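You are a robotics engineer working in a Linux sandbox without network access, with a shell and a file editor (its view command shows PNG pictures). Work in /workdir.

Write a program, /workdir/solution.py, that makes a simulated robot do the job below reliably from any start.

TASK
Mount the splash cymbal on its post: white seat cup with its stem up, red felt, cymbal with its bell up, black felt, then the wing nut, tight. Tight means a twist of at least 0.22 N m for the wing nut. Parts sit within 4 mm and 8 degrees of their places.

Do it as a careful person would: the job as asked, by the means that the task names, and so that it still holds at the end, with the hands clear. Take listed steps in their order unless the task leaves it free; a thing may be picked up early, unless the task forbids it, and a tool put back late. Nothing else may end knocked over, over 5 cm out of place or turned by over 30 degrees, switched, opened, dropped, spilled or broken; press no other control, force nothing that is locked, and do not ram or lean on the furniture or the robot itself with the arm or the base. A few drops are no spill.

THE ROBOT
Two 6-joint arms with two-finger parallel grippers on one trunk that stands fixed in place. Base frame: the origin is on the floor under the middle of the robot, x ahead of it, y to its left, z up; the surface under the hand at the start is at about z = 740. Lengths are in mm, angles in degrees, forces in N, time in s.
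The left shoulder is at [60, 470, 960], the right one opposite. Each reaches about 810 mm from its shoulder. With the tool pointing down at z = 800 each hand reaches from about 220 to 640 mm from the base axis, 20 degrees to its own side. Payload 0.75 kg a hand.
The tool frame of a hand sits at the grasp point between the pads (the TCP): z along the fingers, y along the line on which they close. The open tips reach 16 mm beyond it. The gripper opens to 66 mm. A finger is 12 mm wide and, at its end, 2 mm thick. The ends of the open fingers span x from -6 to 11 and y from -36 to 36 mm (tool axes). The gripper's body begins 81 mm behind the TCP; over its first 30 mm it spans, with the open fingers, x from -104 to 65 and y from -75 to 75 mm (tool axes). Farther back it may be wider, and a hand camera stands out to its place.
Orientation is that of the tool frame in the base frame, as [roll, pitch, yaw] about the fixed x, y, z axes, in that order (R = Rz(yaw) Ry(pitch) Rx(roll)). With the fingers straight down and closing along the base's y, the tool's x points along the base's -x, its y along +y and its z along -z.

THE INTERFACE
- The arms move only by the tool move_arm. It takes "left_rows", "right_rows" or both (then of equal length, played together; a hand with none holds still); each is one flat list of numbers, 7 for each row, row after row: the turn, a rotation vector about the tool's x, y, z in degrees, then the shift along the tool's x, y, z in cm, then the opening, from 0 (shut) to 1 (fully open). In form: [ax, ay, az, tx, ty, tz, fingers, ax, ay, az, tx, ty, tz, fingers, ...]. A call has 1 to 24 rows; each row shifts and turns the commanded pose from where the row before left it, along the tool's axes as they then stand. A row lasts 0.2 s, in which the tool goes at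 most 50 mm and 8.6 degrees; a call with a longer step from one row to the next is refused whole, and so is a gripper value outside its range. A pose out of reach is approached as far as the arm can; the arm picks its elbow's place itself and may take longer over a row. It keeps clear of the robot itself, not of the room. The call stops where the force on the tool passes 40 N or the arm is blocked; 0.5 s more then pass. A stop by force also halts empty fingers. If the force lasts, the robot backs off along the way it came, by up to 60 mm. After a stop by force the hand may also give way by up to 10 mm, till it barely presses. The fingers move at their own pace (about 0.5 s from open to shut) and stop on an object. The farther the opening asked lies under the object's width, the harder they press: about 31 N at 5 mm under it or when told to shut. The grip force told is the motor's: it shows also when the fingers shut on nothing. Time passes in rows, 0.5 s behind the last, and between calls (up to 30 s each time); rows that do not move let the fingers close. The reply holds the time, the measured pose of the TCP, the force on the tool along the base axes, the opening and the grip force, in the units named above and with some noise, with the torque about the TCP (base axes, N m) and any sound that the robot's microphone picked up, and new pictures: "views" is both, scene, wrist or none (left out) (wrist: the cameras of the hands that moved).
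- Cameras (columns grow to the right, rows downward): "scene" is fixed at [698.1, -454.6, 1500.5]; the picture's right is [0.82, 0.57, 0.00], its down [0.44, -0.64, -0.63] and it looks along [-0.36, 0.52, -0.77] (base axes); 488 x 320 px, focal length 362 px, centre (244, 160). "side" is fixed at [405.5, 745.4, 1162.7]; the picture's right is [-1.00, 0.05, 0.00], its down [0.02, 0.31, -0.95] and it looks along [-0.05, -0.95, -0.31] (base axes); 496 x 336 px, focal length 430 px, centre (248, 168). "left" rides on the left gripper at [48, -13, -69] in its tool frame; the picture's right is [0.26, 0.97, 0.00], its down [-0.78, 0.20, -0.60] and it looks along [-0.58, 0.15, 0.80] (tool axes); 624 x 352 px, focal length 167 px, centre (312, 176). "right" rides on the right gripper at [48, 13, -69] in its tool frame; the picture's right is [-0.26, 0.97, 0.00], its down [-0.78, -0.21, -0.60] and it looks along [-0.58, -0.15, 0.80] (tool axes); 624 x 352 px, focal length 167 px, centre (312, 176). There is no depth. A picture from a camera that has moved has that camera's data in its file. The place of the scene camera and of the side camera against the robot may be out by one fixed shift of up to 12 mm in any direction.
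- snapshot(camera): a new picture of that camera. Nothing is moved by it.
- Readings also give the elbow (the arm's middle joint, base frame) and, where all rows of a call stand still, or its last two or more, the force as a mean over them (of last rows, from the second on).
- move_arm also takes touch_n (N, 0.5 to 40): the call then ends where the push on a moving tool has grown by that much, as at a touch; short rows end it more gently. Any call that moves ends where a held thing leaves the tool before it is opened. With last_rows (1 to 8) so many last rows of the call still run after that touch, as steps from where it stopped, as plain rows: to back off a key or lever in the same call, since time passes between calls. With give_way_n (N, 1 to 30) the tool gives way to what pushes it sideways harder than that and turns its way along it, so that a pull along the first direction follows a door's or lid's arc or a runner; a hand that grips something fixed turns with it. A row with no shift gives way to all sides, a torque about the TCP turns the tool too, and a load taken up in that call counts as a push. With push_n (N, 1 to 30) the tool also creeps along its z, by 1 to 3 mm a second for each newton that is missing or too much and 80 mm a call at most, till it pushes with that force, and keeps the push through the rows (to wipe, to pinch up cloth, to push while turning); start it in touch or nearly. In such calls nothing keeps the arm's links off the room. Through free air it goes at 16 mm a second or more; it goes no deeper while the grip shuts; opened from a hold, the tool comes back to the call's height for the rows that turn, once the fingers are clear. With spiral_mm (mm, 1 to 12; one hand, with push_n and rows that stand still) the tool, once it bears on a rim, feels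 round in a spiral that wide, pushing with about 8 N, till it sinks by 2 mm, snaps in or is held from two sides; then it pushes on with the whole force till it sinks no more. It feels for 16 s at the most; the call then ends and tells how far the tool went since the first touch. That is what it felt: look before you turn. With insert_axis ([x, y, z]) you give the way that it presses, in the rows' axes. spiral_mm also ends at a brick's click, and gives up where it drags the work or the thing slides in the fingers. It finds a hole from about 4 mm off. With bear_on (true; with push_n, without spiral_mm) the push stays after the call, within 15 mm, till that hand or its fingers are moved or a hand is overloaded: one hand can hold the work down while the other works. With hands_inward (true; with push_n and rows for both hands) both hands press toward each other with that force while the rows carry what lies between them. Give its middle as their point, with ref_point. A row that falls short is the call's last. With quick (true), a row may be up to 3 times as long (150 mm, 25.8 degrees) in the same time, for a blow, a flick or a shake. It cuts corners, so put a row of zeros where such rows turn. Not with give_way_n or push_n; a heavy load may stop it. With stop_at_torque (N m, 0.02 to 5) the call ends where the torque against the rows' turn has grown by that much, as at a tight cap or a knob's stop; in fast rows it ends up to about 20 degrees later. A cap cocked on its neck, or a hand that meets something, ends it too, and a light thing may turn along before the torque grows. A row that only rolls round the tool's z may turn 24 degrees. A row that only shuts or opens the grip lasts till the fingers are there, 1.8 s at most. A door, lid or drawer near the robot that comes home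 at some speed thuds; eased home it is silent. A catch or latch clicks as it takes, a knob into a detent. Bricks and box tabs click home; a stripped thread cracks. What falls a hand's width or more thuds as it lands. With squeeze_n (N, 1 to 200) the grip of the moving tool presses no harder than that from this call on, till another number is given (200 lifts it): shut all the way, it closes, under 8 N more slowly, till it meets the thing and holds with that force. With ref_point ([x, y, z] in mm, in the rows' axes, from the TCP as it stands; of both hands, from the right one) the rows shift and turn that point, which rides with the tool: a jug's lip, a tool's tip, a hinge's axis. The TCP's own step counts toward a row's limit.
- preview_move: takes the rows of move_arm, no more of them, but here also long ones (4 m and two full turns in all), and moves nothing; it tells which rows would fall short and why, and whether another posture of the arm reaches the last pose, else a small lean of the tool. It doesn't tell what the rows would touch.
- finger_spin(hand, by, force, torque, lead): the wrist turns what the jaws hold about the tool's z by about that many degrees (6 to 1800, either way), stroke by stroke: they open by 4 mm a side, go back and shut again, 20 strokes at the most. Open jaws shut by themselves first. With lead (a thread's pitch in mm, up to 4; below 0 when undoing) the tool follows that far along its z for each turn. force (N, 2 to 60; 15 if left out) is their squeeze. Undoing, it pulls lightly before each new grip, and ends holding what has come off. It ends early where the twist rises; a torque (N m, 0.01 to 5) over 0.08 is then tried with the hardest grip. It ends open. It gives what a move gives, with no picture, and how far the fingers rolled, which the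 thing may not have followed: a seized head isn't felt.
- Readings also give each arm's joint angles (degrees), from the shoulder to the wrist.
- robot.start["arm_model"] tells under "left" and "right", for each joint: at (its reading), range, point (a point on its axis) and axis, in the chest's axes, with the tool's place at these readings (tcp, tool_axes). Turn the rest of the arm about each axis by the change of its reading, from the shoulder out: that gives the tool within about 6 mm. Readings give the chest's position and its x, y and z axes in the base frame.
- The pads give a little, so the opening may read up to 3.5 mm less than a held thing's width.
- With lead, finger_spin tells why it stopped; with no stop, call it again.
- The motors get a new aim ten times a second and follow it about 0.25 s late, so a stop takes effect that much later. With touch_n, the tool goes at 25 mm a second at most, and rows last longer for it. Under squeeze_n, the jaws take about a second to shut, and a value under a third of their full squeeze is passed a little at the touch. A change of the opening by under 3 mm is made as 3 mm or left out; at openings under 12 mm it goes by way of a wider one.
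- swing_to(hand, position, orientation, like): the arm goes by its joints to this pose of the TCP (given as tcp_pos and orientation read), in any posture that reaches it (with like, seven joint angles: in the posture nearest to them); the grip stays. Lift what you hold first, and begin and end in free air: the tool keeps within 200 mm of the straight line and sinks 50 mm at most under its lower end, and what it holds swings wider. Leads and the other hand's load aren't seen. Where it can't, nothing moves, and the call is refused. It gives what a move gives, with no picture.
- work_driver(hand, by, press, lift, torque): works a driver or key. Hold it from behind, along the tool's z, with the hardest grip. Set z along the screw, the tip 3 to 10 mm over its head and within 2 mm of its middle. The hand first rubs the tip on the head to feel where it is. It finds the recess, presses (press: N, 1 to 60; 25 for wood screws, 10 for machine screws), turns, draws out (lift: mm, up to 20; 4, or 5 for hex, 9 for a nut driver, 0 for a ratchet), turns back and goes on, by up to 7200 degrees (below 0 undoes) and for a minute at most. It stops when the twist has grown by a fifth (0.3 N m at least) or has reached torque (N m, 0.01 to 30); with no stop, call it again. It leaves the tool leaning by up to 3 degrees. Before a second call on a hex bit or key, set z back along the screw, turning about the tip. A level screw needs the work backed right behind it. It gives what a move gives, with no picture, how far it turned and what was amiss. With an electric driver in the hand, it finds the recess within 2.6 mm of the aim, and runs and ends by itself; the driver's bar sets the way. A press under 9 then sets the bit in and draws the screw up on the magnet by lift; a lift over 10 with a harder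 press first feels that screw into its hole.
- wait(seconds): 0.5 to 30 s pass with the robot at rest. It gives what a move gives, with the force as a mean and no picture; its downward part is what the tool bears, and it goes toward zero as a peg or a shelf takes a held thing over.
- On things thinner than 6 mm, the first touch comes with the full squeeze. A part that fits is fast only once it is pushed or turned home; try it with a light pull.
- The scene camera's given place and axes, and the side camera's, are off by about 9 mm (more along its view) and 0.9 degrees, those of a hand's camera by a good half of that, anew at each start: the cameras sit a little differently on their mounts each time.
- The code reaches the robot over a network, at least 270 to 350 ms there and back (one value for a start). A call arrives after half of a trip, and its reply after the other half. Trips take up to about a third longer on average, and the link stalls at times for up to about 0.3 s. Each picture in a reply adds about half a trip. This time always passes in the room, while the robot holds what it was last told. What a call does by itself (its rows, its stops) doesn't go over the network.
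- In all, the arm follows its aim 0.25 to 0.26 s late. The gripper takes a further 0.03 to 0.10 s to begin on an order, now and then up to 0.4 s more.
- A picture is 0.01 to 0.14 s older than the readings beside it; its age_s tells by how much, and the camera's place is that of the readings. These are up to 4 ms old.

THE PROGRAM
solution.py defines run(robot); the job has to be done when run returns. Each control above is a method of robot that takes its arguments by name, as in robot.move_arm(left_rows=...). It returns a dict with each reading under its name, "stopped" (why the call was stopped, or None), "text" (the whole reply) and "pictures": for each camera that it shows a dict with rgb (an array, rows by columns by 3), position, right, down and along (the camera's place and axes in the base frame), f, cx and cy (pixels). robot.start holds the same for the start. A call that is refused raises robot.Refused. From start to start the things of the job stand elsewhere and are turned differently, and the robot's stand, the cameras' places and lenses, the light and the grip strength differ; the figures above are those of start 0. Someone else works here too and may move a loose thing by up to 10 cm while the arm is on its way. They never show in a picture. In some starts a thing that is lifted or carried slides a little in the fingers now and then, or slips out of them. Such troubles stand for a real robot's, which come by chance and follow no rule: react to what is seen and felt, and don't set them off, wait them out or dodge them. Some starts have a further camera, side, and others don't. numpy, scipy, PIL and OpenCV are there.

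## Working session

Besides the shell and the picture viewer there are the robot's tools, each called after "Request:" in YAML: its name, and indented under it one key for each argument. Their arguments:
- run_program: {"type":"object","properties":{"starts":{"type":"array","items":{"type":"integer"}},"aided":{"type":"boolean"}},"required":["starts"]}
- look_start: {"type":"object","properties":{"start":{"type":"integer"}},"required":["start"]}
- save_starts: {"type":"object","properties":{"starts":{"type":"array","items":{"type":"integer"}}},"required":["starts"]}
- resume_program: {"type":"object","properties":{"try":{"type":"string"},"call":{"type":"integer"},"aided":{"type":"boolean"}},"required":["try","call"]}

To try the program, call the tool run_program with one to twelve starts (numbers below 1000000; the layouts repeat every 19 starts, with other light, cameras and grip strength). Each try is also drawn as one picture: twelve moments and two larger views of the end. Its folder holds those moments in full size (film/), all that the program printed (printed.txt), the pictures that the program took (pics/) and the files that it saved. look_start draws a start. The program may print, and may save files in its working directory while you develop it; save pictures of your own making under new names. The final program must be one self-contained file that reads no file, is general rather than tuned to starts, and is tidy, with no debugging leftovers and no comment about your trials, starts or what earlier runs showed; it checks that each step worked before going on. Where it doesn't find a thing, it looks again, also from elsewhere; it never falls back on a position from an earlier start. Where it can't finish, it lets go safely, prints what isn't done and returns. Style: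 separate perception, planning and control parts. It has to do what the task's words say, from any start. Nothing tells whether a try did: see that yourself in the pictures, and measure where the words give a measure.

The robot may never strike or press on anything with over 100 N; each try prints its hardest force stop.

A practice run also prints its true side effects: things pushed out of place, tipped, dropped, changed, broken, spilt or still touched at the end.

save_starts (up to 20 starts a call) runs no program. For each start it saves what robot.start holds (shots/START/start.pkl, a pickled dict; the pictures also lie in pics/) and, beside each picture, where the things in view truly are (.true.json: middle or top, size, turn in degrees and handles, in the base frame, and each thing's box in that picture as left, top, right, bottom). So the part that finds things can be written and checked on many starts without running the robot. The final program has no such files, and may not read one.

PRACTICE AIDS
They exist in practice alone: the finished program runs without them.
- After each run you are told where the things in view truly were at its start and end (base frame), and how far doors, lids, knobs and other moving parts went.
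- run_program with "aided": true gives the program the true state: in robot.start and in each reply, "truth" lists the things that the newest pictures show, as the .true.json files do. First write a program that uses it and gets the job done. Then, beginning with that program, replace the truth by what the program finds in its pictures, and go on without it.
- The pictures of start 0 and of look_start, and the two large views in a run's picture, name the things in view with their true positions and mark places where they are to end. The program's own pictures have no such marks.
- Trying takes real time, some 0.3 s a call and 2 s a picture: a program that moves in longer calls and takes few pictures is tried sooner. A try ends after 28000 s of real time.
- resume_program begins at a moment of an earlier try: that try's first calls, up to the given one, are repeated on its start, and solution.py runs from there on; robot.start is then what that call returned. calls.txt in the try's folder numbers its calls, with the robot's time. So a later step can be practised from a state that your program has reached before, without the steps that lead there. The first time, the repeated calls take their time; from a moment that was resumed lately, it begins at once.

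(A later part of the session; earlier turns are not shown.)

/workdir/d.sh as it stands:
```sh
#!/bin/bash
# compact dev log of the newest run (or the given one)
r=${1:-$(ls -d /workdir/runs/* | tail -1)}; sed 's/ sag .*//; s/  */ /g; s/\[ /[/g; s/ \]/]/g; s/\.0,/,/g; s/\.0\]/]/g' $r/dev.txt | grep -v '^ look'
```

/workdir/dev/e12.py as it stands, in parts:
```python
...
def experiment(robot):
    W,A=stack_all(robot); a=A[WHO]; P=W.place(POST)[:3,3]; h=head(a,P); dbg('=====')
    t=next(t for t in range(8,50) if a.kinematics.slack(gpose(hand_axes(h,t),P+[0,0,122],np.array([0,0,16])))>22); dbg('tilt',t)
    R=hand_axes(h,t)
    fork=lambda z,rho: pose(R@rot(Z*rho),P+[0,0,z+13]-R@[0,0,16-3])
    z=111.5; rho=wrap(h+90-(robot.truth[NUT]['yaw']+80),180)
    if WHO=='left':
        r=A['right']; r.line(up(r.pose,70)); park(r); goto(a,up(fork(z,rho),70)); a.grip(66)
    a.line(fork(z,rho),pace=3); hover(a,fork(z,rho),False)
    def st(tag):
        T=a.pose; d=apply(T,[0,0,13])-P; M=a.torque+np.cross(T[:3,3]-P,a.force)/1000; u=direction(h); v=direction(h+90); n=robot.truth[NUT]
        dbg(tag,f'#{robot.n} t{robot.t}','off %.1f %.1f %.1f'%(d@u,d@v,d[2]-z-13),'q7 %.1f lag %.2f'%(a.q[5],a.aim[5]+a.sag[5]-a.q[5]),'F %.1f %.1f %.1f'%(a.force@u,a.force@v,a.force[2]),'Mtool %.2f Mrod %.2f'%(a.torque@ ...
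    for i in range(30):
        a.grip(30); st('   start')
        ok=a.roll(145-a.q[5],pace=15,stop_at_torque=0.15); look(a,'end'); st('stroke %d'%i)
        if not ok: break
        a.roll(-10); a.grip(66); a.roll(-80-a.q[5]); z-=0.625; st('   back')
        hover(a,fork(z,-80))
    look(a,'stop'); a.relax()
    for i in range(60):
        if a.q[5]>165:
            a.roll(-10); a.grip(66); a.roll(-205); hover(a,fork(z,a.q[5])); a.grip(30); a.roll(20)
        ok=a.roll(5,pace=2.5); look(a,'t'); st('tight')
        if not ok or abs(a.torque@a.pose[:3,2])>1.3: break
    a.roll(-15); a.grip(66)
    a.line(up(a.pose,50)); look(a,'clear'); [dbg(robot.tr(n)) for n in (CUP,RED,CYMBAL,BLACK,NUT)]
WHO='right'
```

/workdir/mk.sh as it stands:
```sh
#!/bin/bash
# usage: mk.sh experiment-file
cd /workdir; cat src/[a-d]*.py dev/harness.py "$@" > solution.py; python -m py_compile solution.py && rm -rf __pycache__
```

View /workdir/v/a.png

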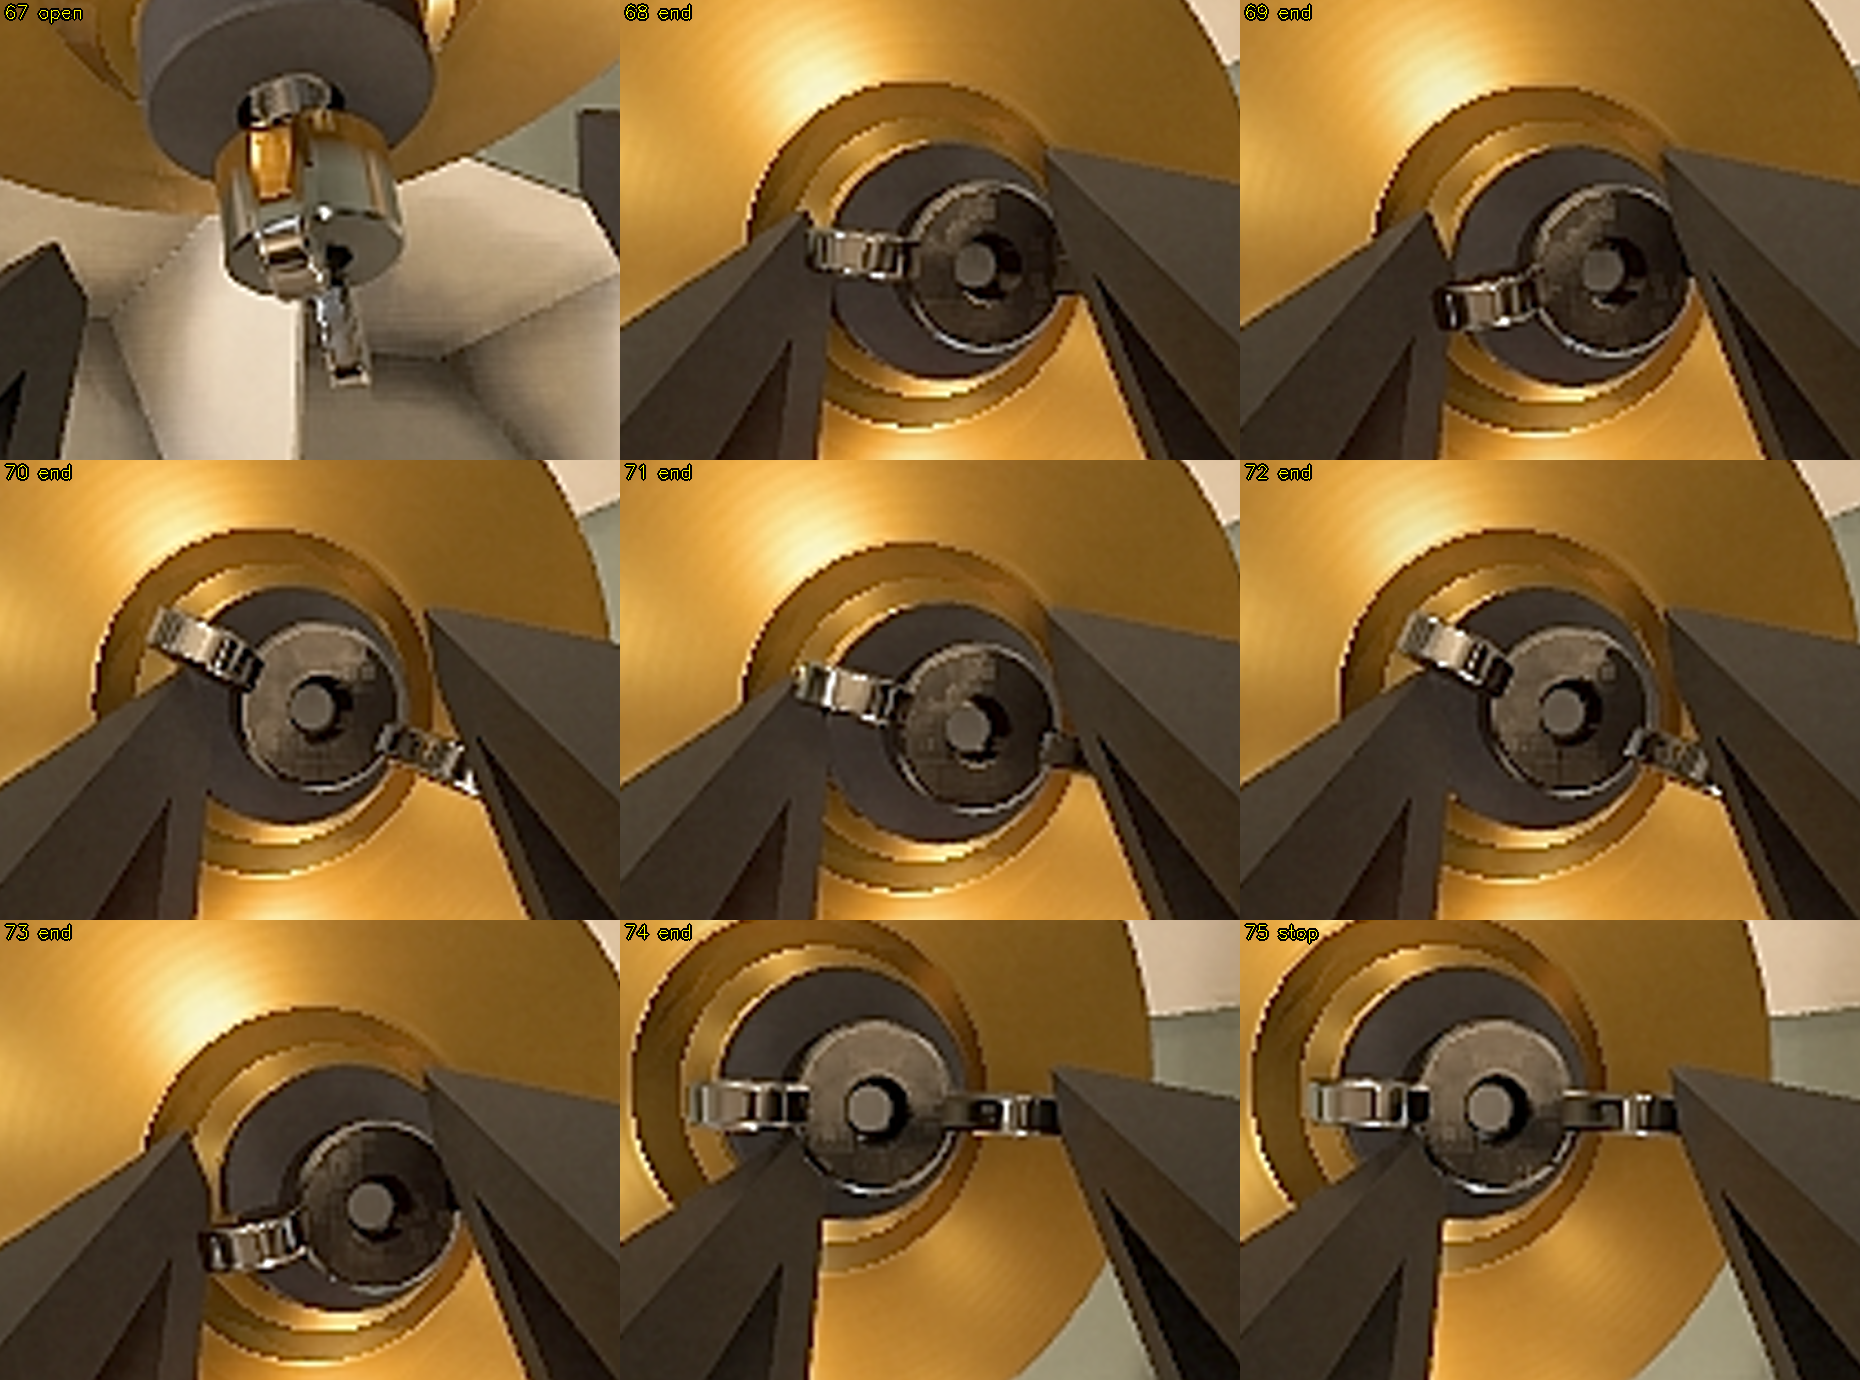

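```bash
cd /workdir; sed -i "s/^WHO='right'/WHO='left'/; s/a.grip(30)/a.grip(25)/g; s/stop_at_torque=0.15/stop_at_torque=0.2/" dev/e12.py; ./mk.sh dev/prim.py dev/e12.py
```

```text
(no output)
```

Request:
run_program:
  starts: [29]
  aided: true

```text
start 29: the program ran to its end; ended at 905 s after 562 calls; force stops 0; side effects: none; picture: runs/017_start29/film.png
truly, at the start (base frame, mm): seat cup middle [475.0, -29.0, 756.0], turned -168.0 degrees; red cymbal felt middle [437.0, -123.0, 746.0], turned 44.0 degrees; splash cymbal middle [386.0, 237.0, 794.0], turned -105.0 degrees; black cymbal felt middle [518.0, -148.0, 746.0], turned -63.0 degrees; wing nut middle [357.0, -26.0, 750.0], turned 26.0 degrees; cymbal rest middle [386.0, 237.0, 775.0], turned -105.0 degrees; brass base plate middle [450.0, -365.0, 761.0], turned -90.0 degrees; pickup cover middle [555.0, -365.0, 748.0], turned -93.0 degrees
truly, at the end (base frame, mm): seat cup middle [510.0, 49.0, 826.0], turned 12.0 degrees; red cymbal felt middle [510.0, 49.0, 824.0], turned -142.0 degrees; splash cymbal middle [510.0, 48.0, 822.0], turned 86.0 degrees; black cymbal felt middle [510.0, 48.0, 838.0], turned 106.0 degrees; wing nut middle [510.0, 50.0, 864.0], turned -1.0 degrees; cymbal rest middle [386.0, 237.0, 775.0], turned -105.0 degrees; amplifier leaflet middle [696.0, 270.0, 873.0], turned 90.0 degrees; brass base plate middle [450.0, -365.0, 761.0], turned -90.0 degrees; white spacer middle [430.0, -505.0, 747.0], turned -90.0 degrees; pickup leaflet middle [724.0, -280.0, 873.0], turned -90.0 degrees; pickup cover middle [555.0, -365.0, 748.0], turned -93.0 degrees
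```

```bash
cd /workdir; ./d.sh | sed -n '/=====/,$p' | grep -v ' start\| back' | cut -c1-170
```

```text
=====
tilt 12
stroke 0 #181 t296.3 off -1.0 -1.3 -3.5 q7 16.4 lag -0.40 F 5.6 0.0 1.5 Mtool 0.01 Mrod 0.01 op 25.6 nut -170.0 111.0 0
stroke 1 #190 t315.5 off -1.9 -0.8 -9.3 q7 11.8 lag -0.27 F 6.4 -0.3 0.5 Mtool 0.01 Mrod 0.01 op 25.6 nut 169.0 111.0 0
stroke 2 #199 t333.8 off -2.0 -0.1 -5.4 q7 12.1 lag -0.36 F -3.3 0.6 -1.4 Mtool 0.02 Mrod -0.02 op 25.6 nut 169.0 111.0 0
stroke 3 #208 t351.2 off 0.8 -0.1 2.2 q7 12.0 lag -0.23 F -2.1 0.1 -1.2 Mtool 0.02 Mrod -0.01 op 25.6 nut 171.0 111.0 0
stroke 4 #217 t369.4 off 1.2 0.4 -0.3 q7 11.5 lag 0.02 F 1.3 -0.4 0.1 Mtool 0.01 Mrod 0.00 op 25.6 nut 173.0 111.0 0
 # 224 move_arm stopped in row 1 (left hand): the held thing left the tool; the commanded pose is now the measured one []
stroke 5 #226 t388.1 off 0.8 -0.2 -5.5 q7 9.1 lag -0.31 F 5.4 0.0 0.6 Mtool -0.00 Mrod -0.01 op 24.8 nut 162.0 111.0 0
stroke 6 #235 t405.1 off 3.9 0.5 14.3 q7 11.6 lag -0.03 F 6.5 0.5 0.7 Mtool -0.02 Mrod 0.01 op 24.8 nut 173.0 111.0 0
stroke 7 #244 t422.6 off 2.6 -0.0 11.1 q7 11.4 lag 0.08 F 0.3 0.6 -0.2 Mtool 0.01 Mrod -0.01 op 24.8 nut 166.0 111.0 0
stroke 8 #253 t440.8 off 1.0 -1.0 5.6 q7 11.7 lag -0.15 F -2.9 -0.5 -0.4 Mtool 0.01 Mrod -0.01 op 25.6 nut 171.0 111.0 0
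stroke 9 #262 t458.1 off 0.7 -0.8 5.4 q7 11.9 lag -0.15 F -3.9 0.2 -1.3 Mtool -0.01 Mrod 0.01 op 25.6 nut 171.0 111.0 0
stroke 10 #271 t475.8 off -0.1 -0.3 0.7 q7 12.1 lag -0.40 F 5.2 -0.4 1.1 Mtool -0.03 Mrod 0.03 op 25.6 nut 172.0 111.0 0
stroke 11 #280 t493.2 off 1.7 -1.2 3.9 q7 12.4 lag -0.50 F 4.5 0.1 1.8 Mtool 0.02 Mrod -0.01 op 25.6 nut 172.0 111.0 0
stroke 12 #289 t510.6 off -0.2 -1.6 -0.3 q7 12.0 lag -0.40 F 2.6 0.5 -0.3 Mtool 0.04 Mrod -0.03 op 26.0 nut 173.0 111.0 0
stroke 13 #296 t520.4 off -0.3 -1.2 0.2 q7 12.3 lag -0.44 F 3.0 0.1 0.8 Mtool 0.00 Mrod 0.00 op 24.8 nut 173.0 111.0 0
stroke 14 #303 t531.7 off -0.8 -2.4 1.3 q7 12.4 lag -0.49 F -4.1 -0.3 -0.4 Mtool 0.04 Mrod -0.05 op 24.8 nut 173.0 111.0 0
stroke 15 #312 t549.3 off -0.2 -1.4 0.4 q7 12.1 lag -0.29 F 4.6 -0.2 -0.1 Mtool -0.00 Mrod 0.02 op 24.8 nut 173.0 111.0 0
stroke 16 #321 t568.2 off -0.7 -1.7 -1.3 q7 12.0 lag -0.19 F -2.4 -1.3 -0.9 Mtool -0.00 Mrod 0.00 op 25.6 nut 173.0 111.0 0
stroke 17 #328 t578.1 off 0.6 -1.3 0.4 q7 11.6 lag -0.59 F 3.3 -0.1 0.3 Mtool 0.03 Mrod -0.04 op 26.0 nut 171.0 111.0 0
stroke 18 #335 t588.5 off 1.2 -1.0 3.5 q7 12.4 lag -0.62 F -4.3 -0.3 -0.5 Mtool -0.01 Mrod -0.00 op 24.8 nut 176.0 111.0 0
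stroke 19 #344 t606.4 off -1.5 0.7 -2.9 q7 12.0 lag -0.18 F -7.9 -0.0 -0.5 Mtool -0.05 Mrod 0.05 op 26.4 nut 129.0 111.0 0
stroke 20 #353 t625.2 off -0.9 -2.5 -3.1 q7 12.6 lag -0.92 F 4.9 1.1 2.9 Mtool -0.14 Mrod 0.05 op 40.8 nut 57.0 111.0 0
stroke 21 #362 t643.1 off -1.3 1.2 0.0 q7 12.3 lag -0.48 F 2.5 1.6 2.3 Mtool -0.03 Mrod 0.04 op 26.4 nut -1.0 111.0 0
stroke 22 #371 t661.8 off 0.2 1.9 -2.2 q7 12.2 lag -0.49 F 6.1 1.2 6.2 Mtool -0.01 Mrod -0.00 op 27.2 nut -15.0 111.0 0
stroke 23 #380 t680.7 off -0.1 1.6 -1.7 q7 12.7 lag -0.69 F 0.9 0.7 3.6 Mtool -0.08 Mrod 0.07 op 27.2 nut -12.0 111.0 0
stroke 24 #387 t691.3 off 0.6 1.7 0.6 q7 12.9 lag -0.81 F -3.9 0.7 2.1 Mtool -0.03 Mrod 0.04 op 26.4 nut -26.0 111.0 0
stroke 25 #394 t702.3 off 1.6 2.0 0.9 q7 13.0 lag -0.85 F 3.9 0.5 3.1 Mtool -0.05 Mrod 0.04 op 26.4 nut -18.0 111.0 0
stroke 26 #403 t720.1 off -0.7 -1.3 -6.4 q7 12.4 lag -0.31 F 5.7 0.4 2.7 Mtool -0.02 Mrod 0.02 op 31.2 nut 2.0 111.0 0
stroke 27 #412 t740.1 off -0.5 1.5 1.3 q7 13.2 lag -0.97 F -5.0 1.1 0.7 Mtool -0.05 Mrod 0.04 op 27.2 nut -10.0 111.0 0
stroke 28 #421 t758.3 off -0.1 -1.5 -2.8 q7 12.9 lag -0.68 F -1.5 0.8 -0.9 Mtool -0.05 Mrod -0.00 op 30.4 nut -1.0 111.0 0
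stroke 29 #430 t776.4 off -2.1 -1.7 -0.9 q7 13.3 lag -0.90 F -7.4 1.5 2.6 Mtool -0.04 Mrod -0.01 op 28.8 nut -1.0 111.0 0
tight #440 t794.3 off -4.0 -3.3 -6.5 q7 74.0 lag -0.04 F -8.9 -0.3 -1.1 Mtool -0.02 Mrod -0.01 op 66.0 nut -1.0 111.0 0
tight #442 t796.0 off -3.9 -3.9 -6.3 q7 69.1 lag -0.09 F -9.5 -1.2 0.0 Mtool -0.03 Mrod 0.00 op 66.0 nut -1.0 111.0 0
tight #444 t797.8 off -3.5 -4.2 -7.4 q7 64.3 lag -0.28 F -1.7 0.6 0.9 Mtool -0.03 Mrod 0.02 op 66.0 nut -1.0 111.0 0
tight #446 t799.5 off -3.9 -4.0 -7.4 q7 59.3 lag -0.25 F -2.9 0.6 0.2 Mtool -0.05 Mrod 0.02 op 66.0 nut -1.0 111.0 0
tight #448 t801.3 off -3.8 -4.1 -7.7 q7 54.3 lag -0.27 F -2.8 -0.3 0.2 Mtool 0.02 Mrod -0.03 op 66.0 nut -1.0 111.0 0
tight #450 t803.0 off -4.3 -4.1 -7.7 q7 49.2 lag -0.20 F -4.6 1.0 -0.6 Mtool 0.01 Mrod -0.04 op 66.0 nut -1.0 111.0 0
tight #452 t804.8 off -3.4 -4.3 -7.8 q7 44.2 lag -0.15 F -3.0 -0.2 -0.3 Mtool -0.01 Mrod -0.00 op 66.0 nut -1.0 111.0 0
tight #454 t806.5 off -3.7 -4.3 -7.8 q7 39.2 lag -0.16 F -5.4 0.5 0.2 Mtool -0.01 Mrod -0.02 op 66.0 nut -1.0 111.0 0
tight #456 t808.3 off -4.1 -4.3 -7.9 q7 34.5 lag -0.47 F -5.0 -0.5 -0.1 Mtool -0.00 Mrod -0.02 op 66.0 nut -1.0 111.0 0
tight #458 t810.0 off -3.2 -4.2 -8.0 q7 29.3 lag -0.25 F -2.7 0.5 0.5 Mtool 0.02 Mrod -0.03 op 66.0 nut -1.0 111.0 0
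tight #460 t811.9 off -3.9 -4.4 -8.4 q7 24.2 lag -0.17 F -3.5 -0.9 0.7 Mtool -0.01 Mrod 0.00 op 66.0 nut -1.0 111.0 0
tight #462 t813.6 off -4.6 -4.0 -11.0 q7 19.3 lag -0.31 F 4.3 -0.2 1.0 Mtool -0.01 Mrod 0.03 op 66.0 nut -1.0 111.0 0
tight #464 t815.4 off -4.9 -3.9 -9.4 q7 14.0 lag -0.02 F 0.6 0.4 0.5 Mtool 0.02 Mrod -0.01 op 66.0 nut -1.0 111.0 0
tight #466 t817.1 off -4.2 -4.1 -9.7 q7 9.2 lag -0.18 F 3.2 0.2 1.2 Mtool -0.00 Mrod 0.02 op 66.0 nut -1.0 111.0 0
tight #468 t818.9 off -5.3 -4.2 -10.0 q7 4.1 lag -0.07 F 1.6 -0.1 0.6 Mtool -0.00 Mrod 0.01 op 66.0 nut -1.0 111.0 0
tight #470 t820.7 off -5.0 -3.8 -10.4 q7 -0.8 lag -0.20 F 1.1 0.0 0.3 Mtool -0.01 Mrod 0.02 op 66.0 nut -1.0 111.0 0
tight #472 t822.4 off -4.9 -3.8 -10.8 q7 -5.9 lag -0.11 F 3.3 0.2 0.1 Mtool -0.04 Mrod 0.05 op 66.0 nut -1.0 111.0 0
tight #474 t824.2 off -4.9 -3.7 -11.0 q7 -10.5 lag -0.45 F 2.7 -1.2 0.6 Mtool -0.03 Mrod 0.05 op 66.0 nut -1.0 111.0 0
tight #476 t826.0 off -5.0 -4.1 -11.3 q7 -15.8 lag -0.19 F 2.0 -0.1 -0.4 Mtool -0.02 Mrod 0.03 op 66.0 nut -1.0 111.0 0
tight #478 t827.7 off -5.3 -3.9 -11.7 q7 -20.8 lag -0.16 F 1.7 0.4 0.9 Mtool -0.02 Mrod 0.02 op 66.0 nut -1.0 111.0 0
tight #480 t829.5 off -5.3 -4.1 -11.6 q7 -25.9 lag -0.12 F 2.0 0.1 0.2 Mtool -0.01 Mrod 0.02 op 66.0 nut -1.0 111.0 0
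tight #482 t831.2 off -5.4 -3.6 -11.8 q7 -30.6 lag -0.36 F -1.3 -0.2 -0.1 Mtool -0.02 Mrod 0.02 op 66.0 nut -1.0 111.0 0
tight #484 t833.0 off -5.6 -3.6 -12.1 q7 -35.7 lag -0.31 F 0.6 -0.1 0.0 Mtool -0.01 Mrod 0.03 op 66.0 nut -1.0 111.0 0
tight #486 t834.8 off -5.4 -3.6 -11.2 q7 -40.8 lag -0.18 F -8.1 -0.1 -0.4 Mtool 0.01 Mrod -0.04 op 66.0 nut -1.0 111.0 0
tight #488 t836.5 off -5.5 -3.6 -11.0 q7 -45.8 lag -0.22 F -1.0 -1.0 -0.2 Mtool -0.03 Mrod 0.03 op 66.0 nut -1.0 111.0 0
tight #490 t838.3 off -5.4 -3.2 -11.2 q7 -51.1 lag 0.08 F 0.3 0.7 -0.1 Mtool 0.01 Mrod -0.00 op 66.0 nut -1.0 111.0 0
tight #492 t840.1 off -5.6 -3.6 -11.6 q7 -55.9 lag -0.10 F 2.0 -0.7 1.0 Mtool -0.02 Mrod 0.03 op 66.0 nut -1.0 111.0 0
tight #494 t841.9 off -5.7 -3.1 -11.5 q7 -60.7 lag -0.29 F -3.0 -0.0 -1.1 Mtool 0.01 Mrod -0.01 op 66.0 nut -1.0 111.0 0
tight #496 t843.7 off -5.2 -3.0 -11.5 q7 -65.8 lag -0.16 F -6.0 1.2 0.0 Mtool -0.03 Mrod 0.00 op 66.0 nut -1.0 111.0 0
tight #498 t845.5 off -4.9 -3.3 -11.5 q7 -70.6 lag -0.41 F -6.2 -0.6 -0.9 Mtool -0.00 Mrod -0.02 op 66.0 nut -1.0 111.0 0
tight #500 t847.3 off -5.2 -3.2 -11.8 q7 -75.9 lag -0.12 F 1.3 -0.0 0.4 Mtool -0.02 Mrod 0.02 op 66.0 nut -1.0 111.0 0
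tight #502 t849.0 off -4.9 -3.2 -11.1 q7 -80.5 lag -0.47 F -7.7 -0.3 -1.1 Mtool -0.01 Mrod -0.01 op 66.0 nut -1.0 111.0 0
tight #504 t850.8 off -4.9 -3.3 -10.8 q7 -85.8 lag -0.23 F -6.8 -0.5 0.2 Mtool -0.02 Mrod 0.00 op 66.0 nut -1.0 111.0 0
tight #506 t852.6 off -5.1 -3.5 -10.9 q7 -90.8 lag -0.22 F 3.5 -0.3 1.3 Mtool -0.02 Mrod 0.03 op 66.0 nut -1.0 111.0 0
tight #508 t854.3 off -5.0 -3.5 -11.2 q7 -96.0 lag -0.02 F 1.5 -0.5 0.9 Mtool -0.02 Mrod 0.03 op 66.0 nut -1.0 111.0 0
tight #510 t856.1 off -4.9 -3.4 -11.4 q7 -100.9 lag -0.10 F 0.6 -1.1 0.3 Mtool 0.01 Mrod 0.01 op 66.0 nut -1.0 111.0 0
tight #512 t857.9 off -4.7 -2.9 -11.4 q7 -105.6 lag -0.44 F 3.0 0.0 0.7 Mtool -0.02 Mrod 0.03 op 66.0 nut -1.0 111.0 0
tight #514 t859.7 off -4.9 -3.2 -11.5 q7 -110.8 lag -0.20 F 2.4 -0.4 0.1 Mtool -0.04 Mrod 0.05 op 66.0 nut -1.0 111.0 0
tight #516 t861.4 off -4.9 -3.3 -11.9 q7 -115.9 lag -0.08 F -0.1 0.4 -1.6 Mtool 0.04 Mrod -0.04 op 66.0 nut -1.0 111.0 0
tight #518 t863.2 off -5.3 -3.1 -12.0 q7 -120.7 lag -0.30 F 0.8 0.6 -0.5 Mtool -0.02 Mrod 0.02 op 66.0 nut -1.0 111.0 0
tight #520 t865.0 off -5.2 -3.2 -12.3 q7 -125.8 lag -0.15 F -0.4 -0.6 -0.9 Mtool -0.02 Mrod 0.03 op 66.0 nut -1.0 111.0 0
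tight #522 t867.0 off -4.9 -3.1 -10.8 q7 -131.0 lag 0.05 F -2.5 0.3 -0.8 Mtool -0.02 Mrod 0.01 op 66.0 nut -1.0 111.0 0
tight #524 t868.7 off -4.8 -3.0 -10.7 q7 -135.8 lag -0.20 F 0.9 0.0 -0.1 Mtool -0.02 Mrod 0.02 op 66.0 nut -1.0 111.0 0
tight #526 t870.5 off -4.8 -3.7 -11.1 q7 -141.1 lag 0.07 F 1.0 0.5 0.1 Mtool 0.00 Mrod 0.00 op 66.0 nut -1.0 111.0 0
tight #528 t872.2 off -4.7 -3.7 -11.3 q7 -145.9 lag -0.12 F 1.3 0.2 -0.2 Mtool -0.00 Mrod 0.01 op 66.0 nut -1.0 111.0 0
tight #530 t874.0 off -4.7 -3.4 -11.3 q7 -151.1 lag 0.08 F 0.3 -0.9 0.2 Mtool 0.02 Mrod -0.01 op 66.0 nut -1.0 111.0 0
tight #532 t875.7 off -4.6 -3.4 -11.6 q7 -155.8 lag -0.23 F 2.1 -0.0 0.5 Mtool -0.00 Mrod 0.02 op 66.0 nut -1.0 111.0 0
tight #534 t877.5 off -4.2 -3.2 -11.3 q7 -161.0 lag -0.02 F -8.1 0.1 -1.3 Mtool 0.02 Mrod -0.05 op 66.0 nut -1.0 111.0 0
tight #536 t879.3 off -4.1 -2.9 -11.4 q7 -165.7 lag -0.24 F 2.7 -1.1 1.0 Mtool -0.03 Mrod 0.03 op 66.0 nut -1.0 111.0 0
tight #538 t881.0 off -4.4 -3.0 -11.7 q7 -170.9 lag -0.06 F 2.6 -0.2 0.4 Mtool -0.01 Mrod 0.02 op 66.0 nut -1.0 111.0 0
tight #540 t882.8 off -4.3 -3.6 -11.9 q7 -175.3 lag -0.64 F 3.6 -0.5 0.5 Mtool 0.02 Mrod -0.00 op 66.0 nut -1.0 111.0 0
tight #542 t884.6 off -4.3 -5.2 -12.2 q7 -175.4 lag -5.60 F 2.6 0.6 0.6 Mtool -0.02 Mrod 0.02 op 66.0 nut -1.0 111.0 0
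tight #544 t886.4 off -4.6 -7.1 -12.6 q7 -175.4 lag -10.57 F 5.5 0.2 0.7 Mtool -0.02 Mrod 0.06 op 66.0 nut -1.0 111.0 0
tight #546 t888.1 off -4.5 -8.6 -13.2 q7 -175.4 lag -15.57 F 3.5 0.0 1.6 Mtool -0.06 Mrod 0.08 op 66.0 nut -1.0 111.0 0
tight #548 t889.8 off -5.3 -10.8 -13.9 q7 -175.3 lag -20.65 F 5.9 0.3 0.1 Mtool 0.01 Mrod 0.05 op 66.0 nut -1.0 111.0 0
tight #550 t891.6 off -5.0 -9.3 -16.6 q7 -175.4 lag -25.63 F 1.3 1.9 0.7 Mtool -0.02 Mrod 0.01 op 66.0 nut -1.0 111.0 0
tight #552 t893.4 off -5.6 -8.4 -18.8 q7 -175.4 lag -30.59 F 8.6 1.7 2.7 Mtool -0.04 Mrod 0.12 op 66.0 nut -1.0 111.0 0
tight #554 t895.1 off -5.9 -8.5 -18.4 q7 -175.4 lag -35.56 F 8.1 2.3 4.4 Mtool -0.03 Mrod 0.11 op 66.0 nut -1.0 111.0 0
tight #556 t896.9 off -6.7 -8.9 -18.3 q7 -175.4 lag -40.63 F 10.1 2.9 3.4 Mtool -0.05 Mrod 0.13 op 66.0 nut -1.0 111.0 0
tight #558 t898.6 off -7.8 -9.4 -17.9 q7 -175.3 lag -45.68 F 8.4 3.6 4.4 Mtool -0.08 Mrod 0.13 op 66.0 nut -1.0 111.0 0
seat cup: c[510, 49, 826] yaw 12.0 tilt 0 z[810, 842]
red felt: c[510, 49, 824] yaw -142.0 tilt 0 z[818, 830]
cymbal: c[510, 48, 822] yaw 86.0 tilt 0 z[812, 832]
black felt: c[510, 48, 838] yaw 106.0 tilt 0 z[832, 844]
wing nut: c[510, 50, 864] yaw -1.0 tilt 0 z[851, 876]
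```

```bash
cd /workdir; sed -i "s/a\.q\[5\])/rho_of(a))/g; s/a\.q\[5\]>165/rho_of(a)>165/; s/%(a\.q\[5\],/%(rho_of(a),/" dev/e12.py; sed -i "s/a.aim\[5\]+a.sag\[5\]-rho_of(a))/(a.aim[5]+a.sag[5]-a.q[5])*a.kinematics.signs[5])/" dev/e12.py; echo 'def rho_of(a): return a.q[5]*a.kinematics.signs[5]' >> dev/e12.py; grep -n 'rho_of' dev/e12.py | cut -c1-200; ./mk.sh dev/prim.py dev/e12.py
```

```text
33:        dbg(tag,f'#{robot.n} t{robot.t}','off %.1f %.1f %.1f'%(d@u,d@v,d[2]-z-13),'q7 %.1f lag %.2f'%(rho_of(a),(a.aim[5]+a.sag[5]-a.q[5])*a.kinematics.signs[5]),'F %.1f %.1f %.1f'%(a.force@u,a.for
38:        a.roll(-10); a.grip(66); a.roll(-80-rho_of(a)); z-=0.625; st('   back')
42:        if rho_of(a)>165:
43:            a.roll(-10); a.grip(66); a.roll(-205); hover(a,fork(z,rho_of(a))); a.grip(25); a.roll(20)
49:def rho_of(a): return a.q[5]*a.kinematics.signs[5]
```

Request:
run_program:
  starts: [29]
  aided: true

```text
start 29: the program ran to its end; ended at 732 s after 547 calls; force stops 0; side effects: none; picture: runs/018_start29/film.png
truly, at the start (base frame, mm): seat cup middle [475.0, -29.0, 756.0], turned -168.0 degrees; red cymbal felt middle [437.0, -123.0, 746.0], turned 44.0 degrees; splash cymbal middle [386.0, 237.0, 794.0], turned -105.0 degrees; black cymbal felt middle [518.0, -148.0, 746.0], turned -63.0 degrees; wing nut middle [357.0, -26.0, 750.0], turned 26.0 degrees; cymbal rest middle [386.0, 237.0, 775.0], turned -105.0 degrees; brass base plate middle [450.0, -365.0, 761.0], turned -90.0 degrees; pickup cover middle [555.0, -365.0, 748.0], turned -93.0 degrees
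truly, at the end (base frame, mm): seat cup middle [510.0, 50.0, 826.0], turned -114.0 degrees; red cymbal felt middle [509.0, 50.0, 824.0], turned 140.0 degrees; splash cymbal middle [509.0, 50.0, 822.0], turned 22.0 degrees; black cymbal felt middle [510.0, 50.0, 838.0], turned -12.0 degrees; wing nut middle [510.0, 50.0, 864.0], turned 159.0 degrees; cymbal rest middle [387.0, 237.0, 775.0], turned -105.0 degrees; amplifier leaflet middle [696.0, 270.0, 873.0], turned 90.0 degrees; brass base plate middle [450.0, -365.0, 761.0], turned -90.0 degrees; white spacer middle [430.0, -505.0, 747.0], turned -90.0 degrees; pickup leaflet middle [724.0, -280.0, 873.0], turned -90.0 degrees; pickup cover middle [555.0, -365.0, 748.0], turned -93.0 degrees; rectifier tube middle [915.0, -85.0, 788.0], turned 90.0 degrees
```

```bash
cd /workdir; ./d.sh | sed -n '/=====/,$p' | grep -v ' start\| back' | sed 's/ #[0-9]* t[0-9.]*//; s/ Mrod [-0-9.]*//' | cut -c1-120 | head -50
```

```text
=====
tilt 12
stroke 0 off 0.4 0.4 -0.1 q7 -14.1 lag 0.27 F 4.4 -0.4 2.7 Mtool -0.09 op 25.2 nut -171.0 111.0 0
stroke 1 off -0.7 -0.8 -6.3 q7 -11.9 lag 0.30 F 5.5 -1.6 0.2 Mtool -0.03 op 25.2 nut -177.0 111.0 0
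stroke 2 off -1.1 -0.1 -5.6 q7 -12.0 lag 0.49 F 1.0 -0.2 0.2 Mtool -0.05 op 25.2 nut 176.0 111.0 0
stroke 3 off -1.5 -0.5 -3.2 q7 -11.7 lag 0.16 F -7.0 -0.7 -0.9 Mtool 0.00 op 25.2 nut 172.0 111.0 0
stroke 4 off -1.2 -0.3 -3.7 q7 -11.7 lag 0.15 F -0.1 0.3 0.4 Mtool 0.01 op 24.8 nut 170.0 111.0 0
stroke 5 off -0.2 -0.3 -1.3 q7 -11.8 lag 0.22 F -1.6 -0.6 -0.8 Mtool -0.03 op 24.8 nut 172.0 111.0 0
stroke 6 off -1.3 -0.7 -1.9 q7 -11.7 lag 0.02 F -7.3 0.0 -1.0 Mtool 0.04 op 24.8 nut 173.0 111.0 0
stroke 7 off -0.2 -0.3 -0.6 q7 -11.8 lag 0.36 F -2.5 -1.0 -1.5 Mtool -0.01 op 24.4 nut 175.0 111.0 0
stroke 8 off 0.2 -0.5 -0.1 q7 -11.8 lag 0.22 F 3.5 -0.4 -0.5 Mtool 0.01 op 24.8 nut 175.0 111.0 0
stroke 9 off -0.5 -0.0 0.0 q7 -11.6 lag 0.26 F -2.6 0.7 -0.9 Mtool 0.01 op 24.8 nut 175.0 111.0 0
stroke 10 off 0.1 -0.3 -0.0 q7 -11.3 lag -0.14 F -1.6 -0.6 -0.4 Mtool -0.04 op 24.8 nut 170.0 111.0 0
stroke 11 off -1.8 0.4 -5.8 q7 -11.4 lag 0.04 F 1.1 0.1 -0.5 Mtool 0.00 op 25.6 nut 153.0 111.0 0
 # 275 move_arm stopped in row 1 (left hand): the held thing left the tool; the commanded pose is now the measured one [
stroke 12 off 0.6 0.9 4.5 q7 -11.6 lag 0.49 F 2.4 -0.1 0.4 Mtool -0.05 op 26.4 nut 171.0 111.0 0
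stroke 13 off 1.6 -0.4 7.5 q7 -12.0 lag 0.44 F 0.7 -0.4 -1.1 Mtool -0.04 op 24.8 nut 169.0 111.0 0
stroke 14 off 2.2 -0.9 8.1 q7 -11.9 lag 0.29 F 0.2 -0.2 0.0 Mtool -0.01 op 25.6 nut 160.0 111.0 0
stroke 15 off 1.7 -0.5 8.6 q7 -12.0 lag 0.20 F -3.1 -0.4 -0.7 Mtool 0.01 op 25.6 nut 168.0 111.0 0
stroke 16 off 1.2 -0.3 4.4 q7 -12.0 lag 0.28 F 6.8 -0.4 0.7 Mtool -0.02 op 26.0 nut 161.0 111.0 0
stroke 17 off 0.8 -1.2 2.0 q7 -12.1 lag 0.51 F 5.1 -0.6 0.5 Mtool 0.01 op 24.8 nut 173.0 111.0 0
stroke 18 off 0.4 -1.2 3.2 q7 -12.1 lag 0.54 F -0.5 -0.3 -0.7 Mtool -0.03 op 24.8 nut 175.0 111.0 0
stroke 19 off 0.3 -1.3 3.6 q7 -11.9 lag 0.40 F -1.7 -1.4 -0.6 Mtool 0.02 op 25.6 nut 176.0 111.0 0
stroke 20 off -0.4 0.1 1.2 q7 -11.7 lag 0.34 F -6.9 0.1 -0.9 Mtool 0.00 op 25.6 nut 171.0 111.0 0
stroke 21 off -0.9 0.1 -0.0 q7 -12.1 lag 0.58 F -5.8 -0.8 1.1 Mtool -0.01 op 25.6 nut 179.0 111.0 0
stroke 22 off -1.6 0.7 -1.1 q7 -12.5 lag 0.57 F -1.2 0.9 2.0 Mtool -0.04 op 26.4 nut 176.0 111.0 0
stroke 23 off 1.1 1.8 0.9 q7 -12.2 lag 0.52 F 7.5 -0.4 3.3 Mtool -0.05 op 26.4 nut -179.0 111.0 0
stroke 24 off -0.5 1.6 -0.9 q7 -12.1 lag 0.28 F 2.6 -0.3 3.1 Mtool -0.03 op 27.2 nut 159.0 111.0 0
stroke 25 off -0.4 -1.5 1.8 q7 -11.8 lag 0.18 F -7.0 0.6 1.0 Mtool 0.02 op 29.6 nut -177.0 111.0 0
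stroke 26 off 1.3 1.7 0.6 q7 -12.1 lag 0.38 F -1.7 0.8 0.3 Mtool -0.03 op 27.2 nut 164.0 111.0 0
stroke 27 off 0.3 -1.4 -2.9 q7 -12.0 lag 0.41 F 1.5 0.4 0.8 Mtool -0.04 op 30.4 nut -177.0 111.0 0
stroke 28 off -0.3 -1.3 -0.2 q7 -12.0 lag 0.29 F -6.0 -0.4 -2.3 Mtool -0.04 op 29.6 nut -177.0 111.0 0
stroke 29 off 1.3 1.9 1.9 q7 -11.7 lag 0.14 F 5.5 -0.6 4.3 Mtool -0.02 op 27.2 nut 157.0 111.0 0
tight off -2.9 -1.9 -15.2 q7 -73.2 lag -0.05 F 3.4 -0.5 2.8 Mtool -0.03 op 65.6 nut 159.0 111.0 0
tight off -3.0 -2.4 -15.4 q7 -68.7 lag 0.40 F -2.1 -0.8 1.6 Mtool -0.02 op 65.6 nut 159.0 111.0 0
tight off -2.9 -2.5 -15.6 q7 -63.7 lag 0.39 F -1.1 0.0 1.9 Mtool -0.03 op 65.6 nut 159.0 111.0 0
tight off -3.2 -2.3 -15.5 q7 -58.6 lag 0.34 F -1.6 0.3 2.0 Mtool -0.01 op 65.6 nut 159.0 111.0 0
tight off -3.3 -2.6 -15.8 q7 -53.5 lag 0.24 F -2.8 -0.5 1.8 Mtool 0.02 op 65.6 nut 159.0 111.0 0
tight off -3.3 -2.3 -16.1 q7 -48.4 lag 0.13 F -3.6 -0.4 1.8 Mtool -0.00 op 65.6 nut 159.0 111.0 0
tight off -3.3 -2.5 -16.1 q7 -43.5 lag 0.25 F -4.3 0.1 0.9 Mtool 0.01 op 65.6 nut 159.0 111.0 0
tight off -3.2 -2.0 -16.1 q7 -38.6 lag 0.31 F -3.9 0.3 0.7 Mtool 0.03 op 65.6 nut 159.0 111.0 0
tight off -3.3 -2.2 -16.2 q7 -33.6 lag 0.35 F -1.5 -0.4 1.1 Mtool -0.03 op 65.6 nut 159.0 111.0 0
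tight off -3.5 -2.1 -16.5 q7 -28.6 lag 0.33 F -2.6 -0.7 1.0 Mtool -0.04 op 65.6 nut 159.0 111.0 0
tight off -3.7 -1.5 -16.7 q7 -23.7 lag 0.44 F -1.4 0.2 1.4 Mtool -0.01 op 65.6 nut 159.0 111.0 0
tight off -4.0 -1.5 -16.8 q7 -18.5 lag 0.24 F -4.2 0.4 0.5 Mtool 0.01 op 65.6 nut 159.0 111.0 0
tight off -4.2 -2.0 -15.5 q7 -13.6 lag 0.32 F -9.1 0.0 -0.6 Mtool 0.00 op 65.6 nut 159.0 111.0 0
tight off -4.4 -2.0 -15.8 q7 -8.4 lag 0.16 F -8.1 -0.0 0.1 Mtool -0.05 op 65.6 nut 159.0 111.0 0
tight off -4.6 -1.7 -17.7 q7 -3.7 lag 0.45 F -4.2 0.1 0.8 Mtool -0.02 op 65.6 nut 159.0 111.0 0
tight off -4.5 -2.0 -16.5 q7 1.5 lag 0.23 F -9.6 0.3 -1.0 Mtool 0.01 op 65.6 nut 159.0 111.0 0
tight off -3.6 -1.5 -16.4 q7 6.7 lag 0.01 F -2.3 0.7 0.2 Mtool -0.01 op 65.6 nut 159.0 111.0 0
```

```bash
cd /workdir; sed -i "s/145-a\.q\[5\]/145-rho_of(a)/" dev/e12.py; grep -n 'a\.q\[5\]' dev/e12.py | cut -c1-150; ./mk.sh dev/prim.py dev/e12.py
```

```text
33:        dbg(tag,f'#{robot.n} t{robot.t}','off %.1f %.1f %.1f'%(d@u,d@v,d[2]-z-13),'q7 %.1f lag %.2f'%(rho_of(a),(a.aim[5]+a.sag[5]-a.q[5])*a.kinema
49:def rho_of(a): return a.q[5]*a.kinematics.signs[5]
```

Request:
run_program:
  starts: [29]
  aided: true

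```text
start 29: the program ran to its end; ended at 535 s after 332 calls; force stops 0; side effects: none; picture: runs/019_start29/film.png
truly, at the start (base frame, mm): seat cup middle [475.0, -29.0, 756.0], turned -168.0 degrees; red cymbal felt middle [437.0, -123.0, 746.0], turned 44.0 degrees; splash cymbal middle [386.0, 237.0, 794.0], turned -105.0 degrees; black cymbal felt middle [518.0, -148.0, 746.0], turned -63.0 degrees; wing nut middle [357.0, -26.0, 750.0], turned 26.0 degrees; cymbal rest middle [386.0, 237.0, 775.0], turned -105.0 degrees; brass base plate middle [450.0, -365.0, 761.0], turned -90.0 degrees; pickup cover middle [555.0, -365.0, 748.0], turned -93.0 degrees
truly, at the end (base frame, mm): seat cup middle [510.0, 50.0, 826.0], turned -166.0 degrees; red cymbal felt middle [510.0, 50.0, 824.0], turned 46.0 degrees; splash cymbal middle [510.0, 51.0, 822.0], turned -84.0 degrees; black cymbal felt middle [510.0, 49.0, 838.0], turned -63.0 degrees; wing nut middle [510.0, 50.0, 856.0], turned -15.0 degrees; cymbal rest middle [386.0, 238.0, 775.0], turned -105.0 degrees; amplifier leaflet middle [696.0, 270.0, 873.0], turned 90.0 degrees; brass base plate middle [450.0, -365.0, 761.0], turned -90.0 degrees; white spacer middle [430.0, -505.0, 747.0], turned -90.0 degrees; pickup leaflet middle [724.0, -280.0, 873.0], turned -90.0 degrees; pickup cover middle [555.0, -365.0, 748.0], turned -93.0 degrees; power tube middle [915.0, -27.0, 794.0], turned 90.0 degrees; rectifier tube middle [915.0, -85.0, 788.0], turned 90.0 degrees
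```

```bash
cd /workdir; ./d.sh | sed -n '/=====/,$p' | grep -v ' start\| back' | sed 's/ #[0-9]* t[0-9.]*//; s/ Mrod [-0-9.]*//' | cut -c1-120 | head -40
```

```text
=====
tilt 12
stroke 0 off 0.4 2.2 -2.7 q7 144.6 lag 0.53 F -0.1 -0.1 -0.9 Mtool -0.06 op 25.2 nut 35.0 111.0 0
stroke 1 off 0.5 1.9 -3.2 q7 144.7 lag 0.28 F 8.3 0.3 1.7 Mtool -0.03 op 24.8 nut -144.0 110.0 0
stroke 2 off -0.2 -0.6 -0.6 q7 144.6 lag 0.23 F 2.3 -0.1 0.4 Mtool -0.02 op 24.0 nut 35.0 110.0 0
stroke 3 off -0.4 -1.0 0.1 q7 145.0 lag 0.27 F -2.0 -0.5 -0.8 Mtool -0.00 op 24.8 nut -143.0 109.0 0
stroke 4 off 0.4 1.3 -3.4 q7 144.8 lag -0.06 F 3.9 0.9 -0.2 Mtool -0.04 op 25.2 nut 36.0 108.0 0
stroke 5 off 0.4 1.9 -2.4 q7 144.8 lag 0.19 F 7.7 1.1 3.3 Mtool 0.00 op 25.2 nut -144.0 108.0 0
stroke 6 off 0.4 -0.3 -1.9 q7 145.1 lag 0.04 F 4.6 -0.5 2.1 Mtool -0.01 op 24.0 nut 33.0 107.0 0
stroke 7 off -0.1 -1.3 -0.1 q7 145.0 lag 0.05 F -1.2 -0.9 -0.3 Mtool -0.04 op 24.8 nut -145.0 106.0 0
stroke 8 off 0.6 0.7 -2.9 q7 144.7 lag 0.17 F 3.8 0.0 3.2 Mtool -0.04 op 25.2 nut 36.0 106.0 0
stroke 9 off 0.3 1.8 -2.1 q7 144.6 lag 0.44 F 1.8 0.2 2.1 Mtool -0.10 op 25.6 nut -144.0 105.0 0
stroke 10 off 0.4 -0.8 -0.6 q7 144.9 lag 0.13 F -2.8 -0.3 -0.3 Mtool -0.07 op 25.2 nut 35.0 105.0 0
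stroke 11 off -0.3 0.8 0.8 q7 145.3 lag -0.21 F -3.9 1.1 -0.5 Mtool -0.01 op 23.2 nut -145.0 104.0 0
 # 274 move_arm stopped in row 14 (left hand): the torque grew by the amount asked; the commanded pose is now the measur
stroke 12 off -0.6 -0.6 1.5 q7 93.5 lag 0.34 F -7.5 0.1 -0.4 Mtool -0.01 op 33.2 nut 85.0 104.0 0
tight off -0.0 -1.3 1.7 q7 98.0 lag 0.40 F -3.2 -1.5 1.5 Mtool -0.08 op 25.6 nut 85.0 104.0 0
tight off 0.8 -0.9 1.3 q7 103.1 lag 0.26 F 0.4 -0.3 0.6 Mtool -0.05 op 25.6 nut 77.0 104.0 0
tight off 0.4 -1.6 0.9 q7 108.1 lag 0.32 F -5.2 -2.0 -0.8 Mtool -0.08 op 26.0 nut 74.0 104.0 0
tight off 0.1 -2.1 0.3 q7 113.1 lag 0.28 F -5.4 -0.7 0.2 Mtool -0.07 op 26.0 nut 71.0 104.0 0
tight off -0.2 -1.0 0.3 q7 118.1 lag 0.26 F -8.0 -0.1 -1.1 Mtool -0.02 op 23.6 nut 63.0 104.0 0
tight off -0.6 -0.8 0.5 q7 123.1 lag 0.33 F -6.8 -0.8 -4.0 Mtool -0.19 op 24.0 nut 59.0 103.0 0
tight off -0.6 -0.2 1.2 q7 127.2 lag 1.18 F -11.1 -1.1 -4.2 Mtool -0.25 op 24.0 nut 56.0 103.0 0
tight off -0.5 0.0 0.9 q7 133.1 lag 0.31 F -1.7 -0.2 -0.4 Mtool -0.10 op 23.2 nut 48.0 103.0 0
tight off -0.3 0.4 1.1 q7 137.7 lag 0.74 F -10.7 0.2 -0.9 Mtool -0.22 op 23.6 nut 45.0 104.0 0
tight off 0.0 0.7 1.2 q7 143.1 lag 0.32 F -2.3 -0.1 -1.1 Mtool -0.06 op 23.2 nut 37.0 103.0 0
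tight off 1.6 1.7 0.3 q7 148.1 lag 0.31 F 2.7 0.9 1.4 Mtool -0.02 op 23.2 nut 27.0 103.0 0
tight off 1.1 1.4 0.2 q7 153.4 lag -0.01 F -0.3 0.9 0.7 Mtool -0.00 op 26.4 nut 27.0 104.0 0
tight off 0.9 1.8 -0.1 q7 158.2 lag 0.25 F -4.0 -0.4 0.5 Mtool -0.11 op 26.8 nut 23.0 103.0 0
tight off 1.2 1.6 0.1 q7 163.0 lag 0.39 F 1.8 0.3 2.0 Mtool -0.08 op 24.4 nut 19.0 103.0 0
tight off 1.3 1.6 0.1 q7 168.0 lag 0.42 F 3.1 -1.0 0.7 Mtool -0.07 op 24.4 nut 14.0 103.0 0
tight off 0.5 -1.1 -2.9 q7 -19.3 lag 0.53 F -2.5 -0.4 -1.5 Mtool -0.05 op 24.8 nut 14.0 104.0 0
tight off 0.6 -2.0 -2.4 q7 -14.2 lag 0.46 F 0.5 -1.4 0.7 Mtool -0.08 op 24.8 nut 11.0 104.0 0
tight off 0.1 -2.6 -2.5 q7 -9.2 lag 0.40 F -1.7 -1.6 -0.2 Mtool -0.00 op 24.8 nut 7.0 104.0 0
tight off 0.2 -2.9 -2.1 q7 -4.2 lag 0.40 F -0.6 -1.1 -0.4 Mtool -0.06 op 24.8 nut 4.0 104.0 0
tight off 0.1 -3.4 -1.6 q7 0.6 lag 0.65 F 0.2 -0.8 0.0 Mtool -0.07 op 25.2 nut 1.0 104.0 0
tight off 0.4 -3.5 -1.5 q7 5.9 lag 0.35 F -0.7 -1.9 0.5 Mtool -0.12 op 25.6 nut -2.0 104.0 0
 # 327 move_arm stopped in row 2 (left hand): the held thing left the tool; the commanded pose is now the measured one [
tight off 0.9 -2.0 -1.0 q7 11.1 lag -0.02 F -6.3 0.0 -1.7 Mtool 0.02 op 24.8 nut -15.0 104.0 0
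seat cup: c[510, 50, 826] yaw -166.0 tilt 0 z[810, 842]
```

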